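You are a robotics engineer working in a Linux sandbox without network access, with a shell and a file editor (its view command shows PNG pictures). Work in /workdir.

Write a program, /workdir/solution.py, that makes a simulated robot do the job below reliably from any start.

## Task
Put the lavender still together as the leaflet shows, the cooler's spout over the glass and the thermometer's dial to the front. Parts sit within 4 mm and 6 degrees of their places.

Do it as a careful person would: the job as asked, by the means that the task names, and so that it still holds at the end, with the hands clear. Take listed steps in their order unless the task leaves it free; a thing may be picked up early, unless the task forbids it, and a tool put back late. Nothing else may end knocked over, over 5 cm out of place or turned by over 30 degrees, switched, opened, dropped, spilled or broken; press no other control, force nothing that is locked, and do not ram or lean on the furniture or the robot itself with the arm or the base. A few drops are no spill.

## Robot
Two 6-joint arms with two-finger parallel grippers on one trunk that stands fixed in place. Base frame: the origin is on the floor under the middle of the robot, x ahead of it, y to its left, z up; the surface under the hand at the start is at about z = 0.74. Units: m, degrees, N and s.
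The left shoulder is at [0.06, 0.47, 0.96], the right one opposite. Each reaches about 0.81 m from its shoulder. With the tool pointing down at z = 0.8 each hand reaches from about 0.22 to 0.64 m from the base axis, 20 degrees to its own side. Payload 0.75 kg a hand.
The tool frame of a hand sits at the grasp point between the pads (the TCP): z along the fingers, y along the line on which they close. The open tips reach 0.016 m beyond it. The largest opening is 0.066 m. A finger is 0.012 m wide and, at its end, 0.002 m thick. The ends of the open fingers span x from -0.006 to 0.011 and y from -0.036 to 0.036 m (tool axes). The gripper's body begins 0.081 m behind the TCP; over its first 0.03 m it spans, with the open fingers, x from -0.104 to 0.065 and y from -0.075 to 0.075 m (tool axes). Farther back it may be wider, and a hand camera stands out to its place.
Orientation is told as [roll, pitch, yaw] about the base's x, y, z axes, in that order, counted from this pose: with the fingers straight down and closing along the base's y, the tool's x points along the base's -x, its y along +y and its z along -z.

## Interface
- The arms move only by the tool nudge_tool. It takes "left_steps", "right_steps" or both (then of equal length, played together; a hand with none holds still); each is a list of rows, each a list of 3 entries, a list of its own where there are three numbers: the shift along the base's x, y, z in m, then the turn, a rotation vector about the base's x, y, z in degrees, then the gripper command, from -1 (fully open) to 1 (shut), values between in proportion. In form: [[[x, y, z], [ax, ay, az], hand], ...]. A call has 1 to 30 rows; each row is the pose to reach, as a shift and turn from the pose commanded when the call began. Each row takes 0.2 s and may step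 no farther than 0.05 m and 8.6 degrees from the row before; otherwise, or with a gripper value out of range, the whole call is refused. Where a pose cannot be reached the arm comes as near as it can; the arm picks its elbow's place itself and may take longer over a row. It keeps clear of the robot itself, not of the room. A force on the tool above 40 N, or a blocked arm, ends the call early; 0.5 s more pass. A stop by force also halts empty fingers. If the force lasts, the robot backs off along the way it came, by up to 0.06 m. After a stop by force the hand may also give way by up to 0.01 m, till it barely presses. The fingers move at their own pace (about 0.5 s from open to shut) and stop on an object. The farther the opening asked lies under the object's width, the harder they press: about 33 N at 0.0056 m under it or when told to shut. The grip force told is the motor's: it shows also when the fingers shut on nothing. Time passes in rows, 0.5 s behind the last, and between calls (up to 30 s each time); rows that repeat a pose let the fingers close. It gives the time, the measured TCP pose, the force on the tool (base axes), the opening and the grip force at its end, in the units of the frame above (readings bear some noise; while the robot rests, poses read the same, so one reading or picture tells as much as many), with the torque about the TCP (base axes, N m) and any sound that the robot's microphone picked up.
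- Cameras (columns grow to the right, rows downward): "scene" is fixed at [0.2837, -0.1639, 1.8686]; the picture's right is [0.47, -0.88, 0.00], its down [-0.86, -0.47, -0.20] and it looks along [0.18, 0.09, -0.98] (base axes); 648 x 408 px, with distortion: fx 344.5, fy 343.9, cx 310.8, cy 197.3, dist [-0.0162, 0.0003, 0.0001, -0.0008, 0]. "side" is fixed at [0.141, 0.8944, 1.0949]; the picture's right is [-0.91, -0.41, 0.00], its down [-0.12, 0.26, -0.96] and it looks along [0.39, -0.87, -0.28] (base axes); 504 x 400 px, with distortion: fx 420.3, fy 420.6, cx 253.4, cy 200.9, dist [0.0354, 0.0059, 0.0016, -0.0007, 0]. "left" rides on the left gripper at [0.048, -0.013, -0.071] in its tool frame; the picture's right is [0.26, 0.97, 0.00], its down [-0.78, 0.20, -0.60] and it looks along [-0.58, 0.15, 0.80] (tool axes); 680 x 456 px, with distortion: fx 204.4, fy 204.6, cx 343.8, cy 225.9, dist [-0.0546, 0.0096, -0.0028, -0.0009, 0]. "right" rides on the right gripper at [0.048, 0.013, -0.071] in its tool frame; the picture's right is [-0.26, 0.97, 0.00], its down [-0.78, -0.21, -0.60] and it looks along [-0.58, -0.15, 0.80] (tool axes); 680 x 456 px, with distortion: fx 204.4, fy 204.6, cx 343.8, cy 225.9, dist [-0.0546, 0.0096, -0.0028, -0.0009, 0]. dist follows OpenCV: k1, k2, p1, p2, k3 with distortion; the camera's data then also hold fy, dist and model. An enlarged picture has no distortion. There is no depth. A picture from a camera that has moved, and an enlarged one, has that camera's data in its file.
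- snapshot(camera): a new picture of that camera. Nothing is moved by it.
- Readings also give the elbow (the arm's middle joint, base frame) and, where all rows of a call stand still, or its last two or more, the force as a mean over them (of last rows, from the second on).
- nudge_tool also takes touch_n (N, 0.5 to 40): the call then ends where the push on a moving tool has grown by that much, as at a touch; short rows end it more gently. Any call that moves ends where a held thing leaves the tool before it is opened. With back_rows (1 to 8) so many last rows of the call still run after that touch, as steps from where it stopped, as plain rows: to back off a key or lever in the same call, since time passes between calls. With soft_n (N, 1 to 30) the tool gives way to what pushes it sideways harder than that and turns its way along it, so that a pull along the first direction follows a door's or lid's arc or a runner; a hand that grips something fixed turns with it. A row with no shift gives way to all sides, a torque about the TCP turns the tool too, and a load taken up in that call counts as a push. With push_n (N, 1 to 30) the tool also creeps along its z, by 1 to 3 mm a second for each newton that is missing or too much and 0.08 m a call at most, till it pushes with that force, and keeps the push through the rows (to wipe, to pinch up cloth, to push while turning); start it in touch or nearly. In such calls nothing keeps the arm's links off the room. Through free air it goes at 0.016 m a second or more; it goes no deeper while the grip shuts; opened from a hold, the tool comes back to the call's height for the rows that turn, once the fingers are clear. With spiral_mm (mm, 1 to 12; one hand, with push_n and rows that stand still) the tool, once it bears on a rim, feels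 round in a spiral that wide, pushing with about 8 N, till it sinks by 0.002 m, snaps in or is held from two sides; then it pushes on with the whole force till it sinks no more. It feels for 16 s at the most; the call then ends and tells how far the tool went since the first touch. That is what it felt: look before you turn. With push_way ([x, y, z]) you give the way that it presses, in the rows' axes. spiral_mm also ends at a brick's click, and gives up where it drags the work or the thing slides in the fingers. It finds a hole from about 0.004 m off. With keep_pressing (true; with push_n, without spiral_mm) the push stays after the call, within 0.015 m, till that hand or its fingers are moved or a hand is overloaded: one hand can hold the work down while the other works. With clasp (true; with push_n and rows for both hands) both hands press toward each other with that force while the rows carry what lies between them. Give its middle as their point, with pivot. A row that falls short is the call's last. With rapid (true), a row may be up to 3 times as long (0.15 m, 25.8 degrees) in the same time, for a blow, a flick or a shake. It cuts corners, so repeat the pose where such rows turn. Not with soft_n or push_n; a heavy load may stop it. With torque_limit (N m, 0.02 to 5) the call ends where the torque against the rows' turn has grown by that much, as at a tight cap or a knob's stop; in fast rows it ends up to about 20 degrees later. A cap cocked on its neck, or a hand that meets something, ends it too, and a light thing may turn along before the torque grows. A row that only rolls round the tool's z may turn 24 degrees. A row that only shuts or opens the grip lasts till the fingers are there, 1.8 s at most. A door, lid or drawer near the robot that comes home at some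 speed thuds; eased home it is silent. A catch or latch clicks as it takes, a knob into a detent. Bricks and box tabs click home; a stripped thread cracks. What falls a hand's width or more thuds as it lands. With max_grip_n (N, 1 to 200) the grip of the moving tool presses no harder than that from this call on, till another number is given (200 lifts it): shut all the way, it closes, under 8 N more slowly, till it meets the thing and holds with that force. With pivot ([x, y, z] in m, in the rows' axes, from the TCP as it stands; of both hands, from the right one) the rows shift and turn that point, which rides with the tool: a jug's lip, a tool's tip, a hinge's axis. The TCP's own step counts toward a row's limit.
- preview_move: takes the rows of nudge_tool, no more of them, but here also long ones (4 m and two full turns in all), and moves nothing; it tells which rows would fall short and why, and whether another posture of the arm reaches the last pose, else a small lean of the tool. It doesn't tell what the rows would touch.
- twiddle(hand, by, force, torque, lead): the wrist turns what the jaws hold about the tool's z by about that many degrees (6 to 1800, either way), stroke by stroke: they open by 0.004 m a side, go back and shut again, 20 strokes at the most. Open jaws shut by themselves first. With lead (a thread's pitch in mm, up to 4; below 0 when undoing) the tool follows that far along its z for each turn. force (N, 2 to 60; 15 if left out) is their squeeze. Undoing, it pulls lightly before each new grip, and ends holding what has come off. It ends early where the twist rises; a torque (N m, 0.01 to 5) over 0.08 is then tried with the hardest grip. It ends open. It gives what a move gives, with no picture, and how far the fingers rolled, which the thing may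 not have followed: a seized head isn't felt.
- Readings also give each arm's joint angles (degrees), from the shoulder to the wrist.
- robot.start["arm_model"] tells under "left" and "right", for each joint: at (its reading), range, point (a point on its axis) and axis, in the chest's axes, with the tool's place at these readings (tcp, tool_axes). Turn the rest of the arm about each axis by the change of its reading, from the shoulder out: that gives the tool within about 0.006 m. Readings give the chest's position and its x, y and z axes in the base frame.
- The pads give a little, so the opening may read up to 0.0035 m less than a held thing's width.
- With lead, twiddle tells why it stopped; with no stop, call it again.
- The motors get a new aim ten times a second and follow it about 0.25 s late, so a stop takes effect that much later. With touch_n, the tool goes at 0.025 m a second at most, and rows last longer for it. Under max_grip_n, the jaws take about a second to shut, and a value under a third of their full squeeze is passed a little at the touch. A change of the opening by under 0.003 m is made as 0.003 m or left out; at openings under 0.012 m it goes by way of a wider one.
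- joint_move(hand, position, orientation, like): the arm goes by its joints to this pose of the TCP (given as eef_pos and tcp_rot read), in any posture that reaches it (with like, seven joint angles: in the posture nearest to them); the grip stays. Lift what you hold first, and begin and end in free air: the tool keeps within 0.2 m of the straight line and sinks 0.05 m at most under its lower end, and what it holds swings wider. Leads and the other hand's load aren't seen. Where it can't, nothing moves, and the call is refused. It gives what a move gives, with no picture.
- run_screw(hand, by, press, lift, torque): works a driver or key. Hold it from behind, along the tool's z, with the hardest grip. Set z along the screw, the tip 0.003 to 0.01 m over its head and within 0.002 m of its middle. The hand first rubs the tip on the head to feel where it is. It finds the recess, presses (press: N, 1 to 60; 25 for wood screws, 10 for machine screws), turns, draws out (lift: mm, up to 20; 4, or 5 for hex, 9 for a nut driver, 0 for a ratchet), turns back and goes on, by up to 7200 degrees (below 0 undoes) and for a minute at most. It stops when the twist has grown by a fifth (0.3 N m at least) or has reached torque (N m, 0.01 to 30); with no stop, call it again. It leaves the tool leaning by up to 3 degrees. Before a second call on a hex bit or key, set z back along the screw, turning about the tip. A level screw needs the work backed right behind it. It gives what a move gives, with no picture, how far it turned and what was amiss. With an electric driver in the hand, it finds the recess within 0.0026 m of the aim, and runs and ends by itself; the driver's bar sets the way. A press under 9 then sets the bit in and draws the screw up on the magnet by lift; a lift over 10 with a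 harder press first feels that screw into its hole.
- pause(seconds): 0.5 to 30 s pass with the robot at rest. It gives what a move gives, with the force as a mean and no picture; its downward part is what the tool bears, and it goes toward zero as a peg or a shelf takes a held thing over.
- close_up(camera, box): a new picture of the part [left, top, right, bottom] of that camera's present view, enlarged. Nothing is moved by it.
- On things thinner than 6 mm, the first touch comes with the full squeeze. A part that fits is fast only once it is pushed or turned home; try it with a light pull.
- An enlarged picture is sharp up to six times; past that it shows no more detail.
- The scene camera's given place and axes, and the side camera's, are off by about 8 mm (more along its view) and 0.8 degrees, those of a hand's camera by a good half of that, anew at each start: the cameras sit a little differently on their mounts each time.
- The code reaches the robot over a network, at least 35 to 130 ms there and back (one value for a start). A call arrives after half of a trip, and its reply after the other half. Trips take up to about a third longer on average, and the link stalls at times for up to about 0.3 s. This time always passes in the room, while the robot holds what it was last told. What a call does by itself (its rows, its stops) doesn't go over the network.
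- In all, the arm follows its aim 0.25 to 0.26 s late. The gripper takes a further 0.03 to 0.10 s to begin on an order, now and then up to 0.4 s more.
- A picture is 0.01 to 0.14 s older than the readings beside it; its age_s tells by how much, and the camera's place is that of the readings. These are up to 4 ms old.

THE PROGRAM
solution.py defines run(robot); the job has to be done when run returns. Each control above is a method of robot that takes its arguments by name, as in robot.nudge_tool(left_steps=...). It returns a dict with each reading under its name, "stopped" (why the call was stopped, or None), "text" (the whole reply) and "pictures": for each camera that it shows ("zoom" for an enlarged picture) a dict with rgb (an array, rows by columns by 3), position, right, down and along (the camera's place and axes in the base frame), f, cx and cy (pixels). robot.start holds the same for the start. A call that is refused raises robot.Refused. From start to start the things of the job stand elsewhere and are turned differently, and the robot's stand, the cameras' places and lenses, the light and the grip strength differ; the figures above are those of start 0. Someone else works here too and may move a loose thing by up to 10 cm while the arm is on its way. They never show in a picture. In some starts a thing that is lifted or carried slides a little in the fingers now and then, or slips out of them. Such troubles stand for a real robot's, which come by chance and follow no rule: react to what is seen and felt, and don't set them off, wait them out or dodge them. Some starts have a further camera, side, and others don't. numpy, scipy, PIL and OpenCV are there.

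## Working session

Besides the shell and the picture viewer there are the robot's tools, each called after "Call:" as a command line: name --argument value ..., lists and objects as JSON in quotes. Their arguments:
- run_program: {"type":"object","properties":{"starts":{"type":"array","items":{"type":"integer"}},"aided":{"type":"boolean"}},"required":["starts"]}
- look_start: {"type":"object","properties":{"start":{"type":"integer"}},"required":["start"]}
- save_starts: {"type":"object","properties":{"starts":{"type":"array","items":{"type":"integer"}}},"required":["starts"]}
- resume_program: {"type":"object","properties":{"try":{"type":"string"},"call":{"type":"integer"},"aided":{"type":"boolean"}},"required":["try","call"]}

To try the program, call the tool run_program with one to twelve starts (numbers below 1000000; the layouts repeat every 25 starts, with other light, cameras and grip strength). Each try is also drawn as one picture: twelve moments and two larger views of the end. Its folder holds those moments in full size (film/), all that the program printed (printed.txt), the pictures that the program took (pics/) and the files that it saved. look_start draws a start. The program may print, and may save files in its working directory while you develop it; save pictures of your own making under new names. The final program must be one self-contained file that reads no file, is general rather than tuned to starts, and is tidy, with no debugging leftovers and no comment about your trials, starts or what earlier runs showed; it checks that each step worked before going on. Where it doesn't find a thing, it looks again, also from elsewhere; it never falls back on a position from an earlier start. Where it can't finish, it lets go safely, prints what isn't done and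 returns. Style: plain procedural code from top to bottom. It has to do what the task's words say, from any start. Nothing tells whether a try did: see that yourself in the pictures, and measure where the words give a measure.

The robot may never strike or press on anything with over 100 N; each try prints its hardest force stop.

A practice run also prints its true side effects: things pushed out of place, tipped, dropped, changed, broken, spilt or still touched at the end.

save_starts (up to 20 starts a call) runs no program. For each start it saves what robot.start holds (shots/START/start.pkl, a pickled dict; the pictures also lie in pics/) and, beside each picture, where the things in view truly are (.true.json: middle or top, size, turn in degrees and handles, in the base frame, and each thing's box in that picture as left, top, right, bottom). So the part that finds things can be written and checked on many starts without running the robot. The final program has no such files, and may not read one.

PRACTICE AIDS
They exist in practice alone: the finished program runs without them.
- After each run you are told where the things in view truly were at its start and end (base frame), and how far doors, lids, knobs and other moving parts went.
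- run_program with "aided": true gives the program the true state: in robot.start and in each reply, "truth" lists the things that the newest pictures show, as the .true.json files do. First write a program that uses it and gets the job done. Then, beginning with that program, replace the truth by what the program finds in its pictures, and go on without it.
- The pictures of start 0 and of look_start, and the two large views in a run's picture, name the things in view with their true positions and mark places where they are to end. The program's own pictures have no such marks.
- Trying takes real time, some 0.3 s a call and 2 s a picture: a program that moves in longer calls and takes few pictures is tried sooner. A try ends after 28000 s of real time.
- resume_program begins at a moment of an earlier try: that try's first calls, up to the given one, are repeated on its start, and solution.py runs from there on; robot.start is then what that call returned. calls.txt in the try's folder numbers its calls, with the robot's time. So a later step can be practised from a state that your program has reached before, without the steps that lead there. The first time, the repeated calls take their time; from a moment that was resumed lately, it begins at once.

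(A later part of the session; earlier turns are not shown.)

```bash
cd /workdir && cat src/60_plan.py src/70_move.py
```

```text
# ---------------------------------------------------------------- choosing grasps and ways

UP = np.array([0.0, 0.0, 1.0])
PAD = np.array([4, 0, 5]) * MM
GRIP_AXES = {"z": np.eye(3), "y": about("x", -np.pi / 2), "x": about("y", -np.pi / 2), "faces": about("z", np.pi / 2)}

# Where a part is held: a point (mm) and the axis through it, how far from that the pads meet, the width between
# them and the opening to come with (mm), and the least, best and most tilt of the tool from the axis (degrees).
Grip = namedtuple("Grip", "centre axis offset width opening tilts")
GRIPS = {
    "burner": [Grip((0, 0, 19), "z", 0, 49.6, 66, (0, 30, 70))],
    "glass": [Grip((0, 0, 35), "z", 0, 44, 64, (0, 30, 70))],
    "stove": [Grip((0, 0, 50), "z", 45.2, 3.6, 22, (-30, 10, 30))],
    "pedestal": [Grip((0, 0, 61), "z", 0, 56, 66, (0, 30, 70))],
    "pot": [Grip((0, 0, 81), "z", 0, 56, 66, (0, 30, 70))],
    "bucket": [Grip((0, 0, 73), "z", 42.7, 2.3, 22, (-30, 10, 30))],
    "column": [Grip((0, 0, 35), "z", 0, 55.6, 66, (0, 30, 70))],
    "coil": [Grip((0, 0, 96), "z", 0, 22, 42, (0, 30, 70))],
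    "sieve": [Grip((0, 0, 53), "z", 0, 11.8, 32, (0, 40, 80))],
    "dome": [Grip((0, 0, 79), "z", 0, 22, 42, (0, 40, 70))],
    "pipe": [Grip((0, -72, 137.3), "y", 0, 11.8, 32, (40, 90, 140))],
    "dial": [Grip((0, 0, 60), "faces", 0, 12.4, 30, (0, 45, 90)), Grip((-1, 0, 60.8), "x", 0, 31.8, 46, (0, 30, 90))],
    "rest": [Grip((0, 0, 84), "z", 0, 32, 52, (0, 35, 70))],
}

# A pose at which a part is taken or left, what it stands on there, the lifts (mm) from which it goes in and at
# which it is clear of all, and how far beside it to aim (mm).
Stop = namedtuple("Stop", "pose support entry clear aside", defaults=[(0, 0)])
Move = namedtuple("Move", "cost hand grip grasp start goal")


def grasps_of(grip):
    """Tool poses in a part's frame (azimuths x other choices) and what speaks against each."""
    least, best, most = grip.tilts
    tilts, flips = (grid.ravel() for grid in np.meshgrid(np.arange(least, most + 1, 5 + 5 * (most > 90)), (0, 180)))
    azimuths = np.arange(0, 360, 180 if grip.axis == "faces" else 10)
    axes = GRIP_AXES[grip.axis] @ aimed(azimuths[:, None] * DEG, tilts * DEG)
    pads = np.array(grip.centre) * MM + grip.offset * MM * axes[..., 1]
    axes = axes @ about("z", flips * DEG)
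    return frame(pads - axes @ PAD, axes), ((tilts - best) / 45) ** 2


def way_out(tool):
    """The way in which open fingers leave a part: as nearly upward as their plane allows."""
    closing = tool[..., :3, 1]
    return unit(UP - closing * closing[..., 2:] - 0.3 * tool[..., :3, 2])


def shifted(pose, shift):
    return frame(shift) @ pose


def balls_at(poses, balls):
    centres = apply(poses, balls[:, :3])
    return np.concatenate([centres, np.broadcast_to(balls[:, 3:], centres.shape[:-1] + (1,))], -1)


def with_load(belief, name):
    """A thing and what stands on it and goes with it."""
    return [other for other in things_in(belief) if name and name in (other, belief["parent"][other])]


def cloud_of(belief, names, axes=np.eye(4)):
    """The points of these things, in the given frame."""
    return np.concatenate([apply(inverse(axes) @ pose_of(belief, name), CLOUDS[name]) for name in names])


def room_without(job, name):
    """What there is to keep clear of."""
    belief = job["belief"]
    others = [other for other in things_in(belief) if other not in with_load(belief, name)]
    return cKDTree(cloud_of(belief, others) if others else np.zeros((1, 3)), 64), job["leaflet"]


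def gaps(room, balls, floor=TABLE):
    """How far each ball is from the things, the table, the leaning leaflet and the robot's own stand."""
    tree, leaflet = room
    x, y, z, radius = np.moveaxis(balls, -1, 0)
    return np.min([tree.query(balls[..., :3], eps=0.1, distance_upper_bound=0.095)[0], z - floor,
                   np.max([leaflet + 0.3 * (z - TABLE) - x, 0.05 - y, z - TABLE - 0.35], 0),
                   np.maximum(x - 0.2, z - 0.83),
                   np.maximum(np.hypot(x - 0.06, np.abs(y) - 0.47) - 0.1, z - 1.03)], 0) - radius


def strain(joints):
    """A cost that grows toward the ends of the joints' useful ranges."""
    margin = np.minimum(joints - LOWEST, HIGHEST - joints) / DEG
    cost = 2 * np.exp(-np.abs(margin) / 10).sum(-1) + 0.25 * (joints[..., 3] ** 2 + 0.5 * joints[..., 5] ** 2)
    stretch = np.clip((55 * DEG - joints[..., 2]) / (12 * DEG), 0, None) ** 2
    return np.where((margin > 0).all(-1), cost + stretch, np.inf)


def crowding(gap, least, enough):
    return np.where(gap > least, 4 * np.clip((enough - gap) / (enough - least), 0, 1) ** 2, np.inf)


def station_cost(job, hand, room, tools, opening, lift):
    """What speaks against working at these tool poses, coming by way_out and lifting straight up."""
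    stations = np.stack([tools] + [shifted(tools, way_out(tools) * back) for back in (0.02, 0.045)]
                        + [shifted(tools, UP * lift)], -3)
    joints = joints_to_reach(job["belief"], hand, stations)
    cost = strain(joints).max(-1)
    cost[np.abs(joints - joints[..., :1, :]).max((-1, -2)) > 60 * DEG] = np.inf
    open_to = np.isfinite(cost)
    balls = balls_at(stations[open_to], hand_balls(hand, opening)), arm_balls(hand, joints[open_to])[..., 9:, :]
    gap = gaps(room, np.concatenate(balls, -2)).min(-2)
    fingers = 2 * len(FINGER_BALLS)
    cost[open_to] += crowding(gap[:, :fingers].min(-1), -0.001, 0.012) + crowding(gap[:, fingers:].min(-1), 0.007, 0.03)
    return cost


def self_cost(cloud, grip, grasps):
    """What speaks against these grasps on account of the part's own shape."""
    balls, fingers = hand_balls("right", grip.opening * MM), 2 * len(FINGER_BALLS)
    balls = np.r_[balls, balls[fingers:] * (1, -1, 1, 1)]
    centres = apply(grasps.reshape(-1, 4, 4), balls[:, :3])
    gap = cKDTree(cloud).query(centres, distance_upper_bound=0.06)[0] - balls[:, 3]
    cost = crowding(gap[:, :fingers].min(1), 0.0005, 0.003) + crowding(gap[:, fingers:].min(1), 0.005, 0.015)
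    return cost.reshape(grasps.shape[:2])


def grasp_costs(job, name, stops):
    """For each grip and hand: the grasps, and what speaks against each of them at each stop."""
    belief, room = job["belief"], room_without(job, name)
    cloud = cloud_of(belief, with_load(belief, name), pose_of(belief, name))
    for grip in GRIPS[name]:
        grasps, cost = grasps_of(grip)
        cost = (cost + self_cost(cloud, grip, grasps)) / 2
        alike = 1 if grip.axis != "z" else len(grasps) if name in ROUND else ALIKE_TURNS.get(name, 1)
        for hand in HANDS:
            yield hand, grip, grasps, alike, np.array([
                cost + station_cost(job, hand, room, stop.pose @ grasps, grip.opening * MM, stop.clear * MM + 0.01)
                for stop in stops])


def moves_between(job, name, start, goal):
    """The hands and grasps that take a part from start to goal, or to a pose that looks the same; the best first."""
    moves = []
    for hand, grip, grasps, alike, (taking, giving) in grasp_costs(job, name, (start, goal)):
        for steps in range(0, len(grasps), len(grasps) // alike):
            end = goal.pose @ frame(axes=about("z", 2 * np.pi * steps / len(grasps)))
            twist = np.linalg.norm(turn_of(end[:3, :3] @ start.pose[:3, :3].T))
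            total = (taking + np.roll(giving, -steps, 0)).ravel() + 0.3 * twist ** 2
            moves += [Move(total[k], hand, grip, grasps.reshape(-1, 4, 4)[k], start, goal._replace(pose=end))
                      for k in np.argsort(total)[:12] if np.isfinite(total[k])]
    return sorted(moves, key=lambda move: move.cost)


def joint_lines(belief, hand, start, end, detour, count=33):
    """Two ways between joint readings: one turns the tool evenly, the other the wrist's joints.

    The detour leads up, toward the shoulder and outward round it, and swings the tool aside.
    """
    parts = np.linspace(0, 1, count)[:, None]
    eased, bulge = 0.5 - 0.5 * np.cos(np.pi * parts), np.sin(np.pi * parts)
    tools = tool_at(belief, hand, np.array([start, end]))
    wrists = tools[:, :3, 3] - WRIST * tools[:, :3, 2] - SHOULDER[hand]
    ends = np.c_[wrists[:, 2], np.hypot(wrists[:, 0], wrists[:, 1]), np.arctan2(wrists[:, 1], wrists[:, 0]), (0, 0)]
    detour = np.multiply(detour, (1, -1, 2.5 if hand == "left" else -2.5, 10))
    height, radius, swing, aside = (ends[0] + eased * (ends[1] - ends[0]) + bulge * detour).T
    wrists = SHOULDER[hand] + np.c_[radius * np.cos(swing), radius * np.sin(swing), height]
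    axes = about("z", aside) @ turn(eased * turn_of(tools[1, :3, :3] @ tools[0, :3, :3].T)) @ tools[0, :3, :3]
    even = joints_to_reach(belief, hand, frame(wrists + WRIST * axes[..., 2], axes))
    even[0], even[-1] = start, end
    return even, np.c_[even[:, :3], start[3:] + eased * (end[3:] - start[3:])]


def best_way(job, hand, start, end, name=None, grasp=None):
    """Joint readings along a clear way between these two, with the named thing held by this grasp; or None."""
    belief, room, balls = job["belief"], room_without(job, name), hand_balls(hand, job["opening"][hand])
    if name:
        points = cloud_of(belief, with_load(belief, name), pose_of(belief, name) @ grasp)
        points = points[np.unique(np.floor(points / 0.014), axis=0, return_index=True)[1]]
        balls = np.r_[balls, np.c_[points, np.full(len(points), 0.004)]]
    detours = product((0,), np.arange(0, 0.26, 0.05), (0, 0.05, 0.1, 0.15), (0, -0.03, 0.03, -0.06, 0.06)) \
        if name == "rest" else product((0, 0.03, 0.06, 0.1, 0.15, 0.2, 0.27), (0, 0.05, 0.11, 0.16, 0.21), (0, 0.07, 0.14), (0,))
    best, best_cost = None, np.inf
    for length, detour in sorted((np.abs(detour).sum(), detour) for detour in detours):
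        for joints in joint_lines(belief, hand, start, end, detour) if 4 * length < best_cost else ():
            beyond = np.maximum(LOWEST - joints, joints - HIGHEST).max(-1)
            steps, tools = np.abs(np.diff(joints, axis=0)), tool_at(belief, hand, joints)
            ups = (tools @ inverse(grasp))[:, 2, :3] if name else np.zeros((2, 3))
            tipping = np.linalg.norm(ups - ups[0], axis=1).max()
            cost = 4 * length + 0.2 * steps.sum() + 8 * tipping
            if beyond.max() > max(beyond[0], beyond[-1], 0) + 0.01 or steps.max() > 20 * DEG or cost >= best_cost:
                continue
            moving = np.concatenate([balls_at(tools, balls), arm_balls(hand, joints)[:, 7:]], 1)
            gap, height = gaps(room, moving, 0).min(1), (moving[..., 2] - moving[..., 3]).min(1) - TABLE
            away = [np.linalg.norm(tools[:, :3, 3] - tools[k, :3, 3], axis=1) for k in (0, -1)]
            wanted = np.minimum(0.045, np.minimum(gap[0] + 0.35 * away[0], gap[-1] + 0.35 * away[1]))
            cost += 150 * (wanted - gap).max()
            clear = (gap > np.minimum(0.012, wanted - 0.004)) & (height > min(height[0], height[-1], 0.04) - 0.004)
            if clear.all() and cost < best_cost:
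                best, best_cost = joints, cost
    return best


# ---------------------------------------------------------------- moving the arms

FULL_OPENING = 0.066


class Mishap(Exception):
    """A step did not go as planned."""


def take_in(job, reply):
    for hand in HANDS:
        axes = Rotation.from_euler("xyz", reply[hand + "_tcp_rot"], degrees=True).as_matrix() @ POINTING_DOWN
        joints = joints_for(hand, frame(reply[hand + "_eef_pos"], axes))
        job["belief"] = after_move(job["belief"], hand, joints, reply[hand + "_width"])


def resting_command(job, hand, joints):
    """The command under which the soft joints rest at these readings, and the friction's reach around it."""
    sag, band = give_of(hand, joints, job["load"][hand])
    return joints - sag + job["trim"][hand], band


def jump(job, hand, joints):
    """Goes by the robot's own joint move, which also sets the pose that later rows count from."""
    job["command"][hand] = resting_command(job, hand, joints)[0]
    tool = linkage(hand, job["command"][hand])[0]
    angles = Rotation.from_matrix(tool[:3, :3] @ POINTING_DOWN).as_euler("xyz", degrees=True)
    take_in(job, job["robot"].joint_move(hand=hand, position=tool[:3, 3].tolist(), orientation=angles.tolist(),
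                                         like=np.insert(joints / DEG, 2, 0).tolist()))


def stride(hand, joints):
    """The length of each step between joint values, a turn counting as the way of a point 0.3 m out."""
    tools = linkage(hand, joints)[0]
    turns = turn_of(tools[1:, :3, :3] @ tools[:-1, :3, :3].transpose(0, 2, 1))
    return np.maximum(np.linalg.norm(np.diff(tools[:, :3, 3], axis=0), axis=1), 0.3 * np.linalg.norm(turns, axis=1))


def forget(job, name):
    """Gives up the place of a thing, so that it will be searched for."""
    job["belief"] = without(job["belief"], *with_load(job["belief"], name))
    job["on rest"] = [other for other in job["on rest"] if other != name]


def check_hold(job, hand, stopped):
    """Makes sure that what the hand took is still between its fingers."""
    name, width = job["held"][hand], job["belief"]["width"][hand]
    if name and ("left the tool" in stopped or width < max(0.4 * job["grip width"], job["grip width"] - 0.005)):
        job["held"][hand], job["load"][hand] = None, 0
        forget(job, name)
        raise Mishap(f"the {name} slipped out of the fingers")


def play(job, hand, commands, **options):
    """Sends joint commands as rows, with more rows between where a step would be too long."""
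    commands = np.r_[[job["command"][hand]], commands]
    rows = np.concatenate([np.linspace(commands[k], commands[k + 1], 2 + int(length / 0.04))[1:]
                           for k, length in enumerate(stride(hand, commands))])
    grip = 1 - 2 * job["opening"][hand] / FULL_OPENING
    for batch in np.array_split(rows, -(-len(rows) // 30)):
        start = linkage(hand, job["command"][hand])[0]
        steps = [[(tool[:3, 3] - start[:3, 3]).tolist(), (turn_of(tool[:3, :3] @ start[:3, :3].T) / DEG).tolist(), grip]
                 for tool in linkage(hand, batch)[0]]
        reply = job["robot"].nudge_tool(**{hand + "_steps": steps}, **options)
        job["command"][hand] = batch[-1]
        take_in(job, reply)
        if reply["stopped"]:
            jump(job, hand, job["belief"]["joints"][hand])
        check_hold(job, hand, reply["stopped"] or "")
        if reply["stopped"]:
            raise Mishap(f"the {hand} arm was {reply['stopped']}")


def follow(job, hand, way, pace):
    """Goes along joint readings, easing in and out, and leads each joint by its friction."""
    lengths = np.r_[0, np.cumsum(stride(hand, way) + 1e-9)]
    marks = lengths[-1] * (0.5 - 0.5 * np.cos(np.linspace(0, np.pi, 3 + int(1.57 * lengths[-1] / pace))))
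    joints = np.stack([np.interp(marks, lengths, column) for column in way.T], 1)
    heading = np.tanh((joints - joints[np.maximum(np.arange(len(joints)) - 3, 0)]) / (0.15 * DEG))
    resting, band = resting_command(job, hand, joints)
    leading = resting + 0.95 * band * heading
    play(job, hand, np.r_[leading[1:], leading[-1:], leading[-1:], resting[-1:]])


def glide(job, hand, goal, pace=0.008):
    """Moves the tool along a straight line."""
    start, parts = pose_of(job["belief"], hand + " tool"), np.linspace(0, 1, 9)[:, None]
    axes = turn(parts * turn_of(goal[:3, :3] @ start[:3, :3].T)) @ start[:3, :3]
    way = joints_to_reach(job["belief"], hand, frame(start[:3, 3] + parts * (goal[:3, 3] - start[:3, 3]), axes))
    if (np.maximum(LOWEST - way, way - HIGHEST) > 8 * DEG).any() or np.abs(np.diff(way, axis=0)).max() > 30 * DEG:
        raise Mishap(f"the {hand} arm cannot go straight there")
    follow(job, hand, way, pace)


def travel(job, hand, joints):
    """Goes by a clear way to these joint readings."""
    belief, name = job["belief"], job["held"][hand]
    way = best_way(job, hand, belief["joints"][hand], joints, name, inverse(belief["value"][name]) if name else None)
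    if way is None:
        raise Mishap(f"the {hand} arm has no clear way")
    follow(job, hand, way, 0.028 if name else 0.038)


def miss_of(job, hand, goal, points):
    """How far these points of the tool are from where they should be: sideways, and too high."""
    miss = apply(pose_of(job["belief"], hand + " tool"), points) - apply(goal, points)
    return np.linalg.norm(miss[:, :2], axis=1).max(), miss[np.abs(miss[:, 2]).argmax(), 2]


def settle(job, hand, goal, points, sideways, upright, tries=6):
    """Coaxes the sticking joints till these points of the tool are in place; tells whether they are."""
    for attempt in range(tries + 1):
        aside, above = miss_of(job, hand, goal, points)
        there = aside < sideways * (1 + 0.1 * attempt) and abs(above) < upright * (1 + 0.1 * attempt)
        if there or attempt == tries:
            return there
        target = joints_to_reach(job["belief"], hand, goal)
        error = target - job["belief"]["joints"][hand]
        job["trim"][hand] = np.clip(job["trim"][hand] + 0.3 * error, -1.5 * DEG, 1.5 * DEG)
        resting, band = resting_command(job, hand, target)
        push = resting + np.clip(4.5 * error, -0.85 * band, 0.85 * band)
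        play(job, hand, [push, push, resting])


def set_opening(job, hand, opening, **options):
    job["opening"][hand] = opening
    play(job, hand, [job["command"][hand]] * 5, **options)


def parked_joints(hand):
    """Over the robot's own stand, out of the scene camera's view of the table, with an eye on the board."""
    inward = -1 if hand == "left" else 1
    return joints_for(hand, frame(SHOULDER[hand] + (0.11, 0.26 * inward, 0.1), aimed(35 * DEG * inward, 48 * DEG)))


def is_parked(job, hand):
    return np.abs(job["belief"]["joints"][hand] - parked_joints(hand)).max() < 5 * DEG


def park(job, hand):
    if not is_parked(job, hand):
        travel(job, hand, parked_joints(hand))
        if job["opening"][hand] < FULL_OPENING:
            set_opening(job, hand, FULL_OPENING)
```

```bash
cd /workdir && cat src/75_look.py src/80_handle.py
```

```text
# ---------------------------------------------------------------- looking

GOOD_FIT, POOR_FIT, UNLIKELY = 0.45, 0.3, 0.05
ON_REST = {"pipe": frame(), "dial": frame((0, 0.046, 0))}
SEARCH_ORDER = ["board", "rest", "pot", "bucket", "dome", "stove", "pedestal", "coil", "column", "burner", "sieve",
                "glass"]
VIEWS = [(0.4, 0.12, 1.05, -25, 5), (0.4, 0.32, 1.0, 10, 15), (0.52, 0.25, 1.0, -70, 25), (0.45, 0.1, 0.97, -10, 20)]


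def picture_of(job, camera, around=None):
    """A new picture; an enlarged one of the given points, where they are in view."""
    picture = None
    if around is not None:
        lens = job["lenses"][camera]
        local = apply(inverse(pose_of(job["belief"], camera + " camera")), around)
        pixels, size = project(lens, local), np.array(lens["rgb"].shape[1::-1])
        half = max(*(np.ptp(pixels, axis=0) / size / 2 * 1.15), 1 / 12) * size
        low = np.clip((pixels.min(0) + pixels.max(0)) / 2 - half, 0, np.maximum(size - 2 * half, 0))
        if half[0] < 0.45 * size[0] and local[:, 2].min() > 0.02:
            box = np.r_[low, low + 2 * half].astype(int).tolist()
            picture = job["robot"].close_up(camera=camera, box=box)["pictures"]["zoom"]
    picture = picture or job["robot"].snapshot(camera=camera)["pictures"][camera]
    if camera not in job["colours"]:
        job["colours"][camera] = colour_table(colour_cast(job["lenses"][camera]))
    return prepare(dict(picture, camera=camera), job["colours"][camera])


def surroundings(belief, names, margin):
    points = cloud_of(belief, names)[::10]
    return np.r_[points - (margin, 0, 0), points + (margin, 0, 0), points - (0, margin, 0), points + (0, margin, 0)]


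def overview(job):
    corners = [(x, y, TABLE) for x in WORK_AREA[:, 0] for y in WORK_AREA[:, 1]]
    return picture_of(job, "scene", np.array(corners))


def fit_of(fits, names):
    """How well the named things fit a picture, taken together."""
    counts, qualities = np.array([fits.get(name, (0, 0)) for name in names]).T
    return counts @ qualities / (counts.sum() + 2)


def resting_attitudes(name):
    """The poses in which a part can lie on the table when it has fallen over, with its middle over the origin."""
    mesh = MESHES[name]
    centre = mesh["areas"] @ mesh["centres"] / mesh["areas"].sum()
    planes = ConvexHull(mesh["points"]).equations
    heights = -(planes[:, :3] @ centre + planes[:, 3])
    feet = centre + heights[:, None] * planes[:, :3]
    stable = np.flatnonzero((feet @ planes[:, :3].T + planes[:, 3]).max(1) < 0.0005)
    told_by = slice(0, 3) if name in ("pipe", "dial") else slice(2, 3)
    downs, attitudes = [-UP] * (name not in ("pipe", "dial")), []
    for k in stable[np.argsort(heights[stable])]:
        down = planes[k, :3]
        if all(np.abs(down - other)[told_by].max() > 0.25 for other in downs):
            axes = Rotation.align_vectors([-UP], [down])[0].as_matrix()
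            downs.append(down)
            attitudes.append(frame(heights[k] * UP - axes @ centre, axes))
    return attitudes


def attitudes_of(name, fallen):
    """The poses about the origin in which to look for a thing."""
    yaws = frame(axes=about("z", np.arange(0, 360, 10 if name in ("board", "rest", "pipe") else 20) * DEG))
    if name in ("board", "rest"):
        return list(yaws @ frame(-middle_of(name, np.eye(4)) * (1, 1, 0)))
    attitudes = [] if name in ("pipe", "dial") else [frame()]
    for attitude in resting_attitudes(name) if fallen else []:
        attitudes += [attitude] if attitude[2, 2] < -0.99 else list(yaws @ attitude)
    return attitudes


def with_riders(belief, names):
    """The belief with the named parts at their places on the pipe rest."""
    for name in names:
        belief = with_frame(belief, name, ON_REST[name], spread((0.6, 0.6, 0.2), (0.4, 0.4, 4 if name == "dial" else 0.3)), "rest")
    return belief


def sockets_of(job, name):
    """The poses off the table in which a part that was let go may have come to rest."""
    sockets = [seat_of(job, name).pose] if name in STEPS and STEPS[name][0] in job["done"] + ["board"] else []
    if name in ON_REST and "rest" in job["belief"]["value"]:
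        sockets.append(pose_of(job["belief"], "rest") @ ON_REST[name])
    return sockets


def find(job, name, picture):
    """Searches a picture for a thing and checks the likeliest places closely; tells whether it was found."""
    names, fallen = [name] + job["on rest"] * (name == "rest"), name in job["touched"]
    belief, poses = without(job["belief"], *names), sockets_of(job, name) if fallen else []
    for _, pose in best_places(belief, picture, name, attitudes_of(name, fallen)):
        pose = on_ground(belief, picture, name, pose)
        alike = [other for other in poses if (other[2, 2] > 0.99) == (pose[2, 2] > 0.99)]
        if len(alike) < (4 if pose[2, 2] > 0.99 else 8) and not overlaps(belief, name, pose) \
                and all(np.abs(pose - other).max() > 0.025 for other in alike):
            poses.append(pose)
    guesses, best = [], GOOD_FIT
    for pose in poses:
        trial, fits = fitted(with_riders(with_sighting(belief, picture, name, pose), names[1:]), picture, names)
        guesses.append((fit_of(fits, names) - UNLIKELY * (pose[2, 2] < 0.99), trial))
    for _, trial in sorted(guesses, key=lambda guess: -guess[0])[:2 + 2 * fallen]:
        close = picture_of(job, picture["camera"], surroundings(trial, [name], 0.03))
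        trial, fits = fitted(loosened(trial, name, spread((1.5, 1.5, 0), 0)), close, names)
        upright = pose_of(trial, name)[2, 2] > 0.9
        if name in ("pot", "bucket", "stove", "coil") or name == "dial" and upright:
            trial = loosened(best_turned(trial, close, name), name, spread(0, (0, 0, 4)))
            trial, fits = fitted(trial, close, names)
        if fit_of(fits, names) - UNLIKELY * (not upright) > best:
            job["belief"], best = trial, fit_of(fits, names) - UNLIKELY * (not upright)
    return best > GOOD_FIT


def sought(belief, picture, name, wider):
    """Lays a thing on a picture, both close to where it is believed to be and as far off as the wider belief allows."""
    names = with_load(belief, name)
    near, far = fitted(belief, picture, names), fitted(wider, picture, names)
    return far if fit_of(far[1], names) > max(fit_of(near[1], names) + 0.04, POOR_FIT) else near


def look(job, camera, name=None, slack=None, around=None):
    """Learns from a new picture, in which the named thing may be off by about slack; tells how each thing fits."""
    picture, belief = picture_of(job, camera, around), job["belief"]
    others = [other for other in things_in(belief) if other not in with_load(belief, name)]
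    trial, fits = fitted(belief, picture, others)
    sound = [other for other in fits if fits[other][1] > POOR_FIT]
    belief = trial if len(sound) == len(fits) else fitted(belief, picture, sound)[0]
    if name:
        held = name in job["held"].values()
        pivot = pose_of(belief, belief["parent"][name]) @ frame(PAD) if held else \
            frame(middle_of(name, pose_of(belief, name)))
        trial, fit = sought(loosened(belief, name, slack / 6, pivot), picture, name, loosened(belief, name, slack, pivot))
        belief = trial if fit_of(fit, with_load(belief, name)) > POOR_FIT else belief
        fits.update(fit)
    job["belief"] = belief
    return picture, fits


def go_to_view(job, hand, view):
    x, y, z, azimuth, tilt = view
    side = 1 if hand == "left" else -1
    travel(job, hand, joints_for(hand, frame((x, side * y, z), aimed(side * azimuth * DEG, tilt * DEG))))


def get_to_know(job, hand):
    """Looks at the table from a few sides, to learn how this arm and its camera differ from their readings."""
    for view, opening in zip(VIEWS, (0.066, 0.02, 0.04, 0.066)):
        job["opening"][hand] = opening
        go_to_view(job, hand, view)
        picture = picture_of(job, hand)
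        job["belief"] = fitted(job["belief"], picture, [f"{hand} finger {side}" for side in FINGER_MESHES])[0]
        job["belief"] = fitted(job["belief"], picture, things_in(job["belief"]))[0]
    park(job, hand)


def missing(job):
    return [name for name in SEARCH_ORDER + ["pipe", "dial"]
            if name not in job["belief"]["value"] and name not in job["on rest"]]


def search(job, picture):
    for name in missing(job):
        find(job, name, picture)
    clouds = [cloud_of(job["belief"], [name]) for name in things_in(job["belief"])]
    job["leaflet"] = max([job["leaflet"]] + [cloud[:, 0].max() + 0.02 for cloud in clouds if cloud[:, 1].mean() > 0.1])


def go_to_see(job, point):
    """Brings the camera that gets there best near to a point; tells which one that is."""
    axes = aimed(np.arange(-90, 91, 30) * DEG, 10 * DEG)
    backs = np.array([0.17, 0.24, 0.31])[:, None]
    tools = frame(point - backs[..., None] * (axes @ (-0.4, 0, 0.92)), axes)
    costs = np.array([station_cost(job, hand, room_without(job, None), tools, FULL_OPENING, 0) + 15 * backs
                      for hand in HANDS])
    side, *choice = np.unravel_index(costs.argmin(), costs.shape)
    travel(job, HANDS[side], joints_to_reach(job["belief"], HANDS[side], tools[tuple(choice)]))
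    return HANDS[side]


def search_with_hands(job):
    """Looks for what the scene camera does not show from one place after another."""
    for hand in HANDS:
        for x, y, _, azimuth, tilt in VIEWS:
            if missing(job):
                go_to_view(job, hand, (x - 0.07, y, 1.14, azimuth, tilt + 10))
                search(job, look(job, hand)[0])
        park(job, hand)
    if missing(job):
        raise Mishap("could not find the " + " and the ".join(missing(job)))


def take_stock(job):
    """Checks from above that the loose things are where they were, and looks for those that are not."""
    picture = overview(job)
    for name in things_in(job["belief"]):
        if name != "board" and name not in job["done"] + job["on rest"]:
            names = with_load(job["belief"], name)
            fits = fitted(loosened(job["belief"], name, spread((1.5, 1.5, 0), 0)), picture, names)[1]
            if fit_of(fits, names) < POOR_FIT + 0.05 and sum(count for count, _ in fits.values()) > 15:
                forget(job, name)
    lost = missing(job)
    if not lost:
        return
    for hand in HANDS:
        park(job, hand)
    search(job, overview(job))
    for name in lost:
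        if name in job["touched"] and name not in missing(job):
            hand = go_to_see(job, middle_of(name, pose_of(job["belief"], name)))
            find(job, name, look(job, hand)[0])
            park(job, hand)
    search_with_hands(job)


# ---------------------------------------------------------------- taking and placing

# Each part in the leaflet's order: what it stands on, where on that (mm), and the lifts (mm) from which it goes in
# and at which it is clear of all.
STEPS = {
    "burner": ("board", (18, 85, 16), 10, 25),
    "glass": ("board", (-44, -85, 16), 10, 25),
    "stove": ("board", (18, 85, 16), 10, 58),
    "pedestal": ("board", (18, -85, 16), 10, 25),
    "pot": ("stove", (0, 0, 50), 12, 28),
    "bucket": ("pedestal", (0, 0, 69), 11, 28),
    "column": ("pot", (0, 0, 80), 12, 28),
    "coil": ("bucket", (0, 0, 10), 10, 90),
    "sieve": ("column", (0, 0, 9), 45, 58),
    "dome": ("column", (0, 0, 42), 12, 42),
    "pipe": ("dome", (0, 0, -14.6), 15, 30),
    "dial": ("pipe", (0, 0, 93.6), 24, 38),
}
WEIGHTS = {"burner": 0.9, "glass": 0.6, "stove": 0.6, "pedestal": 0.6, "pot": 1.6, "bucket": 1.1, "column": 0.6,
           "coil": 1.0, "sieve": 0.4, "dome": 0.8, "pipe": 0.6, "dial": 0.3, "rest": 1.4}
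BACK = 0.05
ASIDES = [(0, 0), (0, 0), (1.5, 0), (-0.75, 1.3), (-0.75, -1.3)]
SHOVED, SLID, SETTLED = spread((6, 6, 0), (0, 0, 5)), spread((5, 1, 5), (3, 8, 3)), spread(2.5, 3)


def seat_of(job, name):
    """Where a part belongs, going by where the part under it stands."""
    support, place, entry, clear = STEPS[name]
    belief = job["belief"]
    pose = frame(apply(pose_of(belief, support), np.array(place) * MM), pose_of(belief, "board")[:3, :3])
    if name == "pipe":
        head, tail = apply(pose_of(belief, "dome"), (0, 0, 0.0857)), apply(pose_of(belief, "coil"), (0, 0, 0.105))
        axes = about("z", np.arctan2(tail[0] - head[0], head[1] - tail[1]))
        pose = frame((*(head + tail)[:2] / 2, pose[2, 3]), axes) @ frame((0, 0.085, 0))
    return Stop(pose, support, entry, clear)


def feet_of(name):
    """The points of a part that have to find their seat."""
    return np.array({"pipe": [(0, 0, 92), (0, -170, 18)], "dial": [(0, 0, 20)]}.get(name, [(0, 0, 0)])) * MM


def is_seated(job, name):
    error = inverse(seat_of(job, name).pose) @ pose_of(job["belief"], name)
    miss = apply(error, feet_of(name)) - feet_of(name)
    yaw = 0 if name in ROUND + ("coil",) else wrap(yaw_of(error), 2 * np.pi / ALIKE_TURNS.get(name, 1))
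    return np.linalg.norm(miss[:, :2], axis=1).max() < 0.0035 and np.abs(miss[:, 2]).max() < 0.003 \
        and error[2, 2] > np.cos(4.5 * DEG) and abs(yaw) < 4.5 * DEG


def tool_of(job, hand):
    return pose_of(job["belief"], hand + " tool")


def look_at(job, hand, name, slack):
    """Finds a part again with the hand's camera; the other hand's camera helps with the slender ones."""
    for wider in (1, 2.5):
        picture, fits = look(job, hand, name, wider * slack)
        if fit_of(fits, with_load(job["belief"], name)) > POOR_FIT + 0.05:
            break
    else:
        if not job["held"][hand]:
            forget(job, name)
        raise Mishap(f"the {name} is not where it should be")
    if name in ("sieve", "dial") and np.linalg.norm((pose_of(job["belief"], name) - seat_of(job, name).pose)[:2, 3]) < 0.03:
        look(job, HANDS[hand == "left"], name, slack / 3, surroundings(job["belief"], [name, STEPS[name][0]], 0.01))
    return picture


def take(job, name, move):
    hand = move.hand
    park(job, HANDS[hand == "left"])
    job["opening"][hand] = move.grip.opening * MM
    tool = move.start.pose @ move.grasp
    travel(job, hand, joints_to_reach(job["belief"], hand, shifted(tool, way_out(tool) * BACK)))
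    for back in (0.028, 0, 0):
        picture = look_at(job, hand, name, SHOVED if name not in job["touched"] else np.maximum(SHOVED, SETTLED))
        if name == "coil" and back and name not in job["touched"]:
            job["belief"] = loosened(best_turned(job["belief"], picture, name), name, spread(0, (0, 0, 4)))
            job["touched"].add(name)
        if np.abs(pose_of(job["belief"], name) - move.start.pose)[:3].max() > 0.15:
            return False
        tool = pose_of(job["belief"], name) @ move.grasp
        goal = shifted(tool, way_out(tool) * back)
        if np.linalg.norm(goal[:3, 3] - tool_of(job, hand)[:3, 3]) > 0.006:
            glide(job, hand, goal)
        settle(job, hand, goal, [PAD], 0.002 if back else 0.001, 0.004 if back else 0.0013)
    job["touched"].add(name)
    set_opening(job, hand, 0)
    if not -min(0.005, 0.7 * move.grip.width * MM) < job["belief"]["width"][hand] - move.grip.width * MM < 0.004:
        raise Mishap(f"the fingers did not close on the {name}")
    job["on rest"] = [other for other in job["on rest"] if other != name]
    belief = fastened(job["belief"], name, hand + " tool")
    job["belief"] = loosened(belief, name, spread(1, 1.5), tool_of(job, hand) @ frame(PAD))
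    job["held"][hand], job["load"][hand] = name, WEIGHTS[name]
    job["move"], job["grip width"] = move, belief["width"][hand]
    glide(job, hand, shifted(tool_of(job, hand), UP * move.start.clear * MM))
    look_at(job, hand, name, SLID)
    return True


def tool_for(job, name, stop, lift):
    """The tool's pose that holds the part this many millimetres over its stop, as things are now believed to stand."""
    pose = stop.pose
    if stop.support:
        seat = seat_of(job, name).pose
        pose = seat @ frame(axes=about("z", np.round(yaw_of(inverse(seat) @ pose) / (10 * DEG)) * 10 * DEG))
    return shifted(pose, np.r_[stop.aside, lift] * MM) @ inverse(job["belief"]["value"][name])


def bring_to(job, hand, name, stop, lift, sideways, upright):
    feet, goal = apply(job["belief"]["value"][name], feet_of(name)), tool_for(job, name, stop, lift)
    aside, above = miss_of(job, hand, goal, feet)
    if max(aside, abs(above)) > 0.005:
        glide(job, hand, goal)
    settle(job, hand, goal, feet, sideways, upright)


def lower(job, hand, name, stop):
    """Lowers the held part from just over its stop; tells whether it went all the way down."""
    feet = apply(job["belief"]["value"][name], feet_of(name))
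    for lift in np.linspace(stop.entry, -1.5, 2 + stop.entry // 20)[1:]:
        glide(job, hand, tool_for(job, name, stop, lift), 0.004)
        if miss_of(job, hand, tool_for(job, name, stop, lift), feet)[1] > 0.007:
            break
    else:
        settle(job, hand, tool_for(job, name, stop, -1), feet, 0.003, 0.002, 2)
    look(job, hand, name, SLID)
    feet = apply(job["belief"]["value"][name], feet_of(name))
    return miss_of(job, hand, tool_for(job, name, stop, 0), feet)[1] < 0.0025


def let_go(job, hand, opening):
    name = job["held"][hand]
    if name:
        job["belief"] = loosened(fastened(job["belief"], name, None), name, spread(0.7, (0.7, 0.7, 3)))
    job["held"][hand], job["load"][hand] = None, 0
    set_opening(job, hand, opening)
    job["trim"][hand] = np.zeros(6)
    glide(job, hand, shifted(tool_of(job, hand), way_out(tool_of(job, hand)) * BACK))


def put(job, name, move, stop):
    hand = move.hand
    travel(job, hand, joints_to_reach(job["belief"], hand, tool_for(job, name, stop, stop.clear + 5)))
    look_at(job, hand, name, SLID)
    bring_to(job, hand, name, stop, stop.clear, 0.002, 0.004)
    for aside in ASIDES:
        stop = stop._replace(aside=aside)
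        for _ in range(2):
            look_at(job, hand, name, SLID)
            bring_to(job, hand, name, stop, stop.entry, 0.0008 if stop.support else 0.003, 0.002)
        if lower(job, hand, name, stop):
            let_go(job, hand, move.grip.opening * MM)
            look_at(job, hand, name, SETTLED)
            return
        job["trim"][hand] = np.zeros(6)
        glide(job, hand, tool_for(job, name, stop, stop.entry + 3))
        if stop.support:
            job["belief"] = loosened(job["belief"], stop.support, spread((1, 1, 0.3), 0.2))
    glide(job, hand, tool_for(job, name, stop, stop.clear))
    raise Mishap(f"the {name} does not go down")


def set_down(job, hand):
    """Lowers the held part, wherever it is, till it stands on something, and lets go of it."""
    name, start = job["held"][hand], tool_of(job, hand)
    for depth in np.arange(0.008, start[2, 3] - TABLE, 0.008):
        glide(job, hand, shifted(start, -UP * depth))
        if tool_of(job, hand)[2, 3] > start[2, 3] - depth + 0.006:
            break
    let_go(job, hand, job["move"].grip.opening * MM)
    forget(job, name)
```

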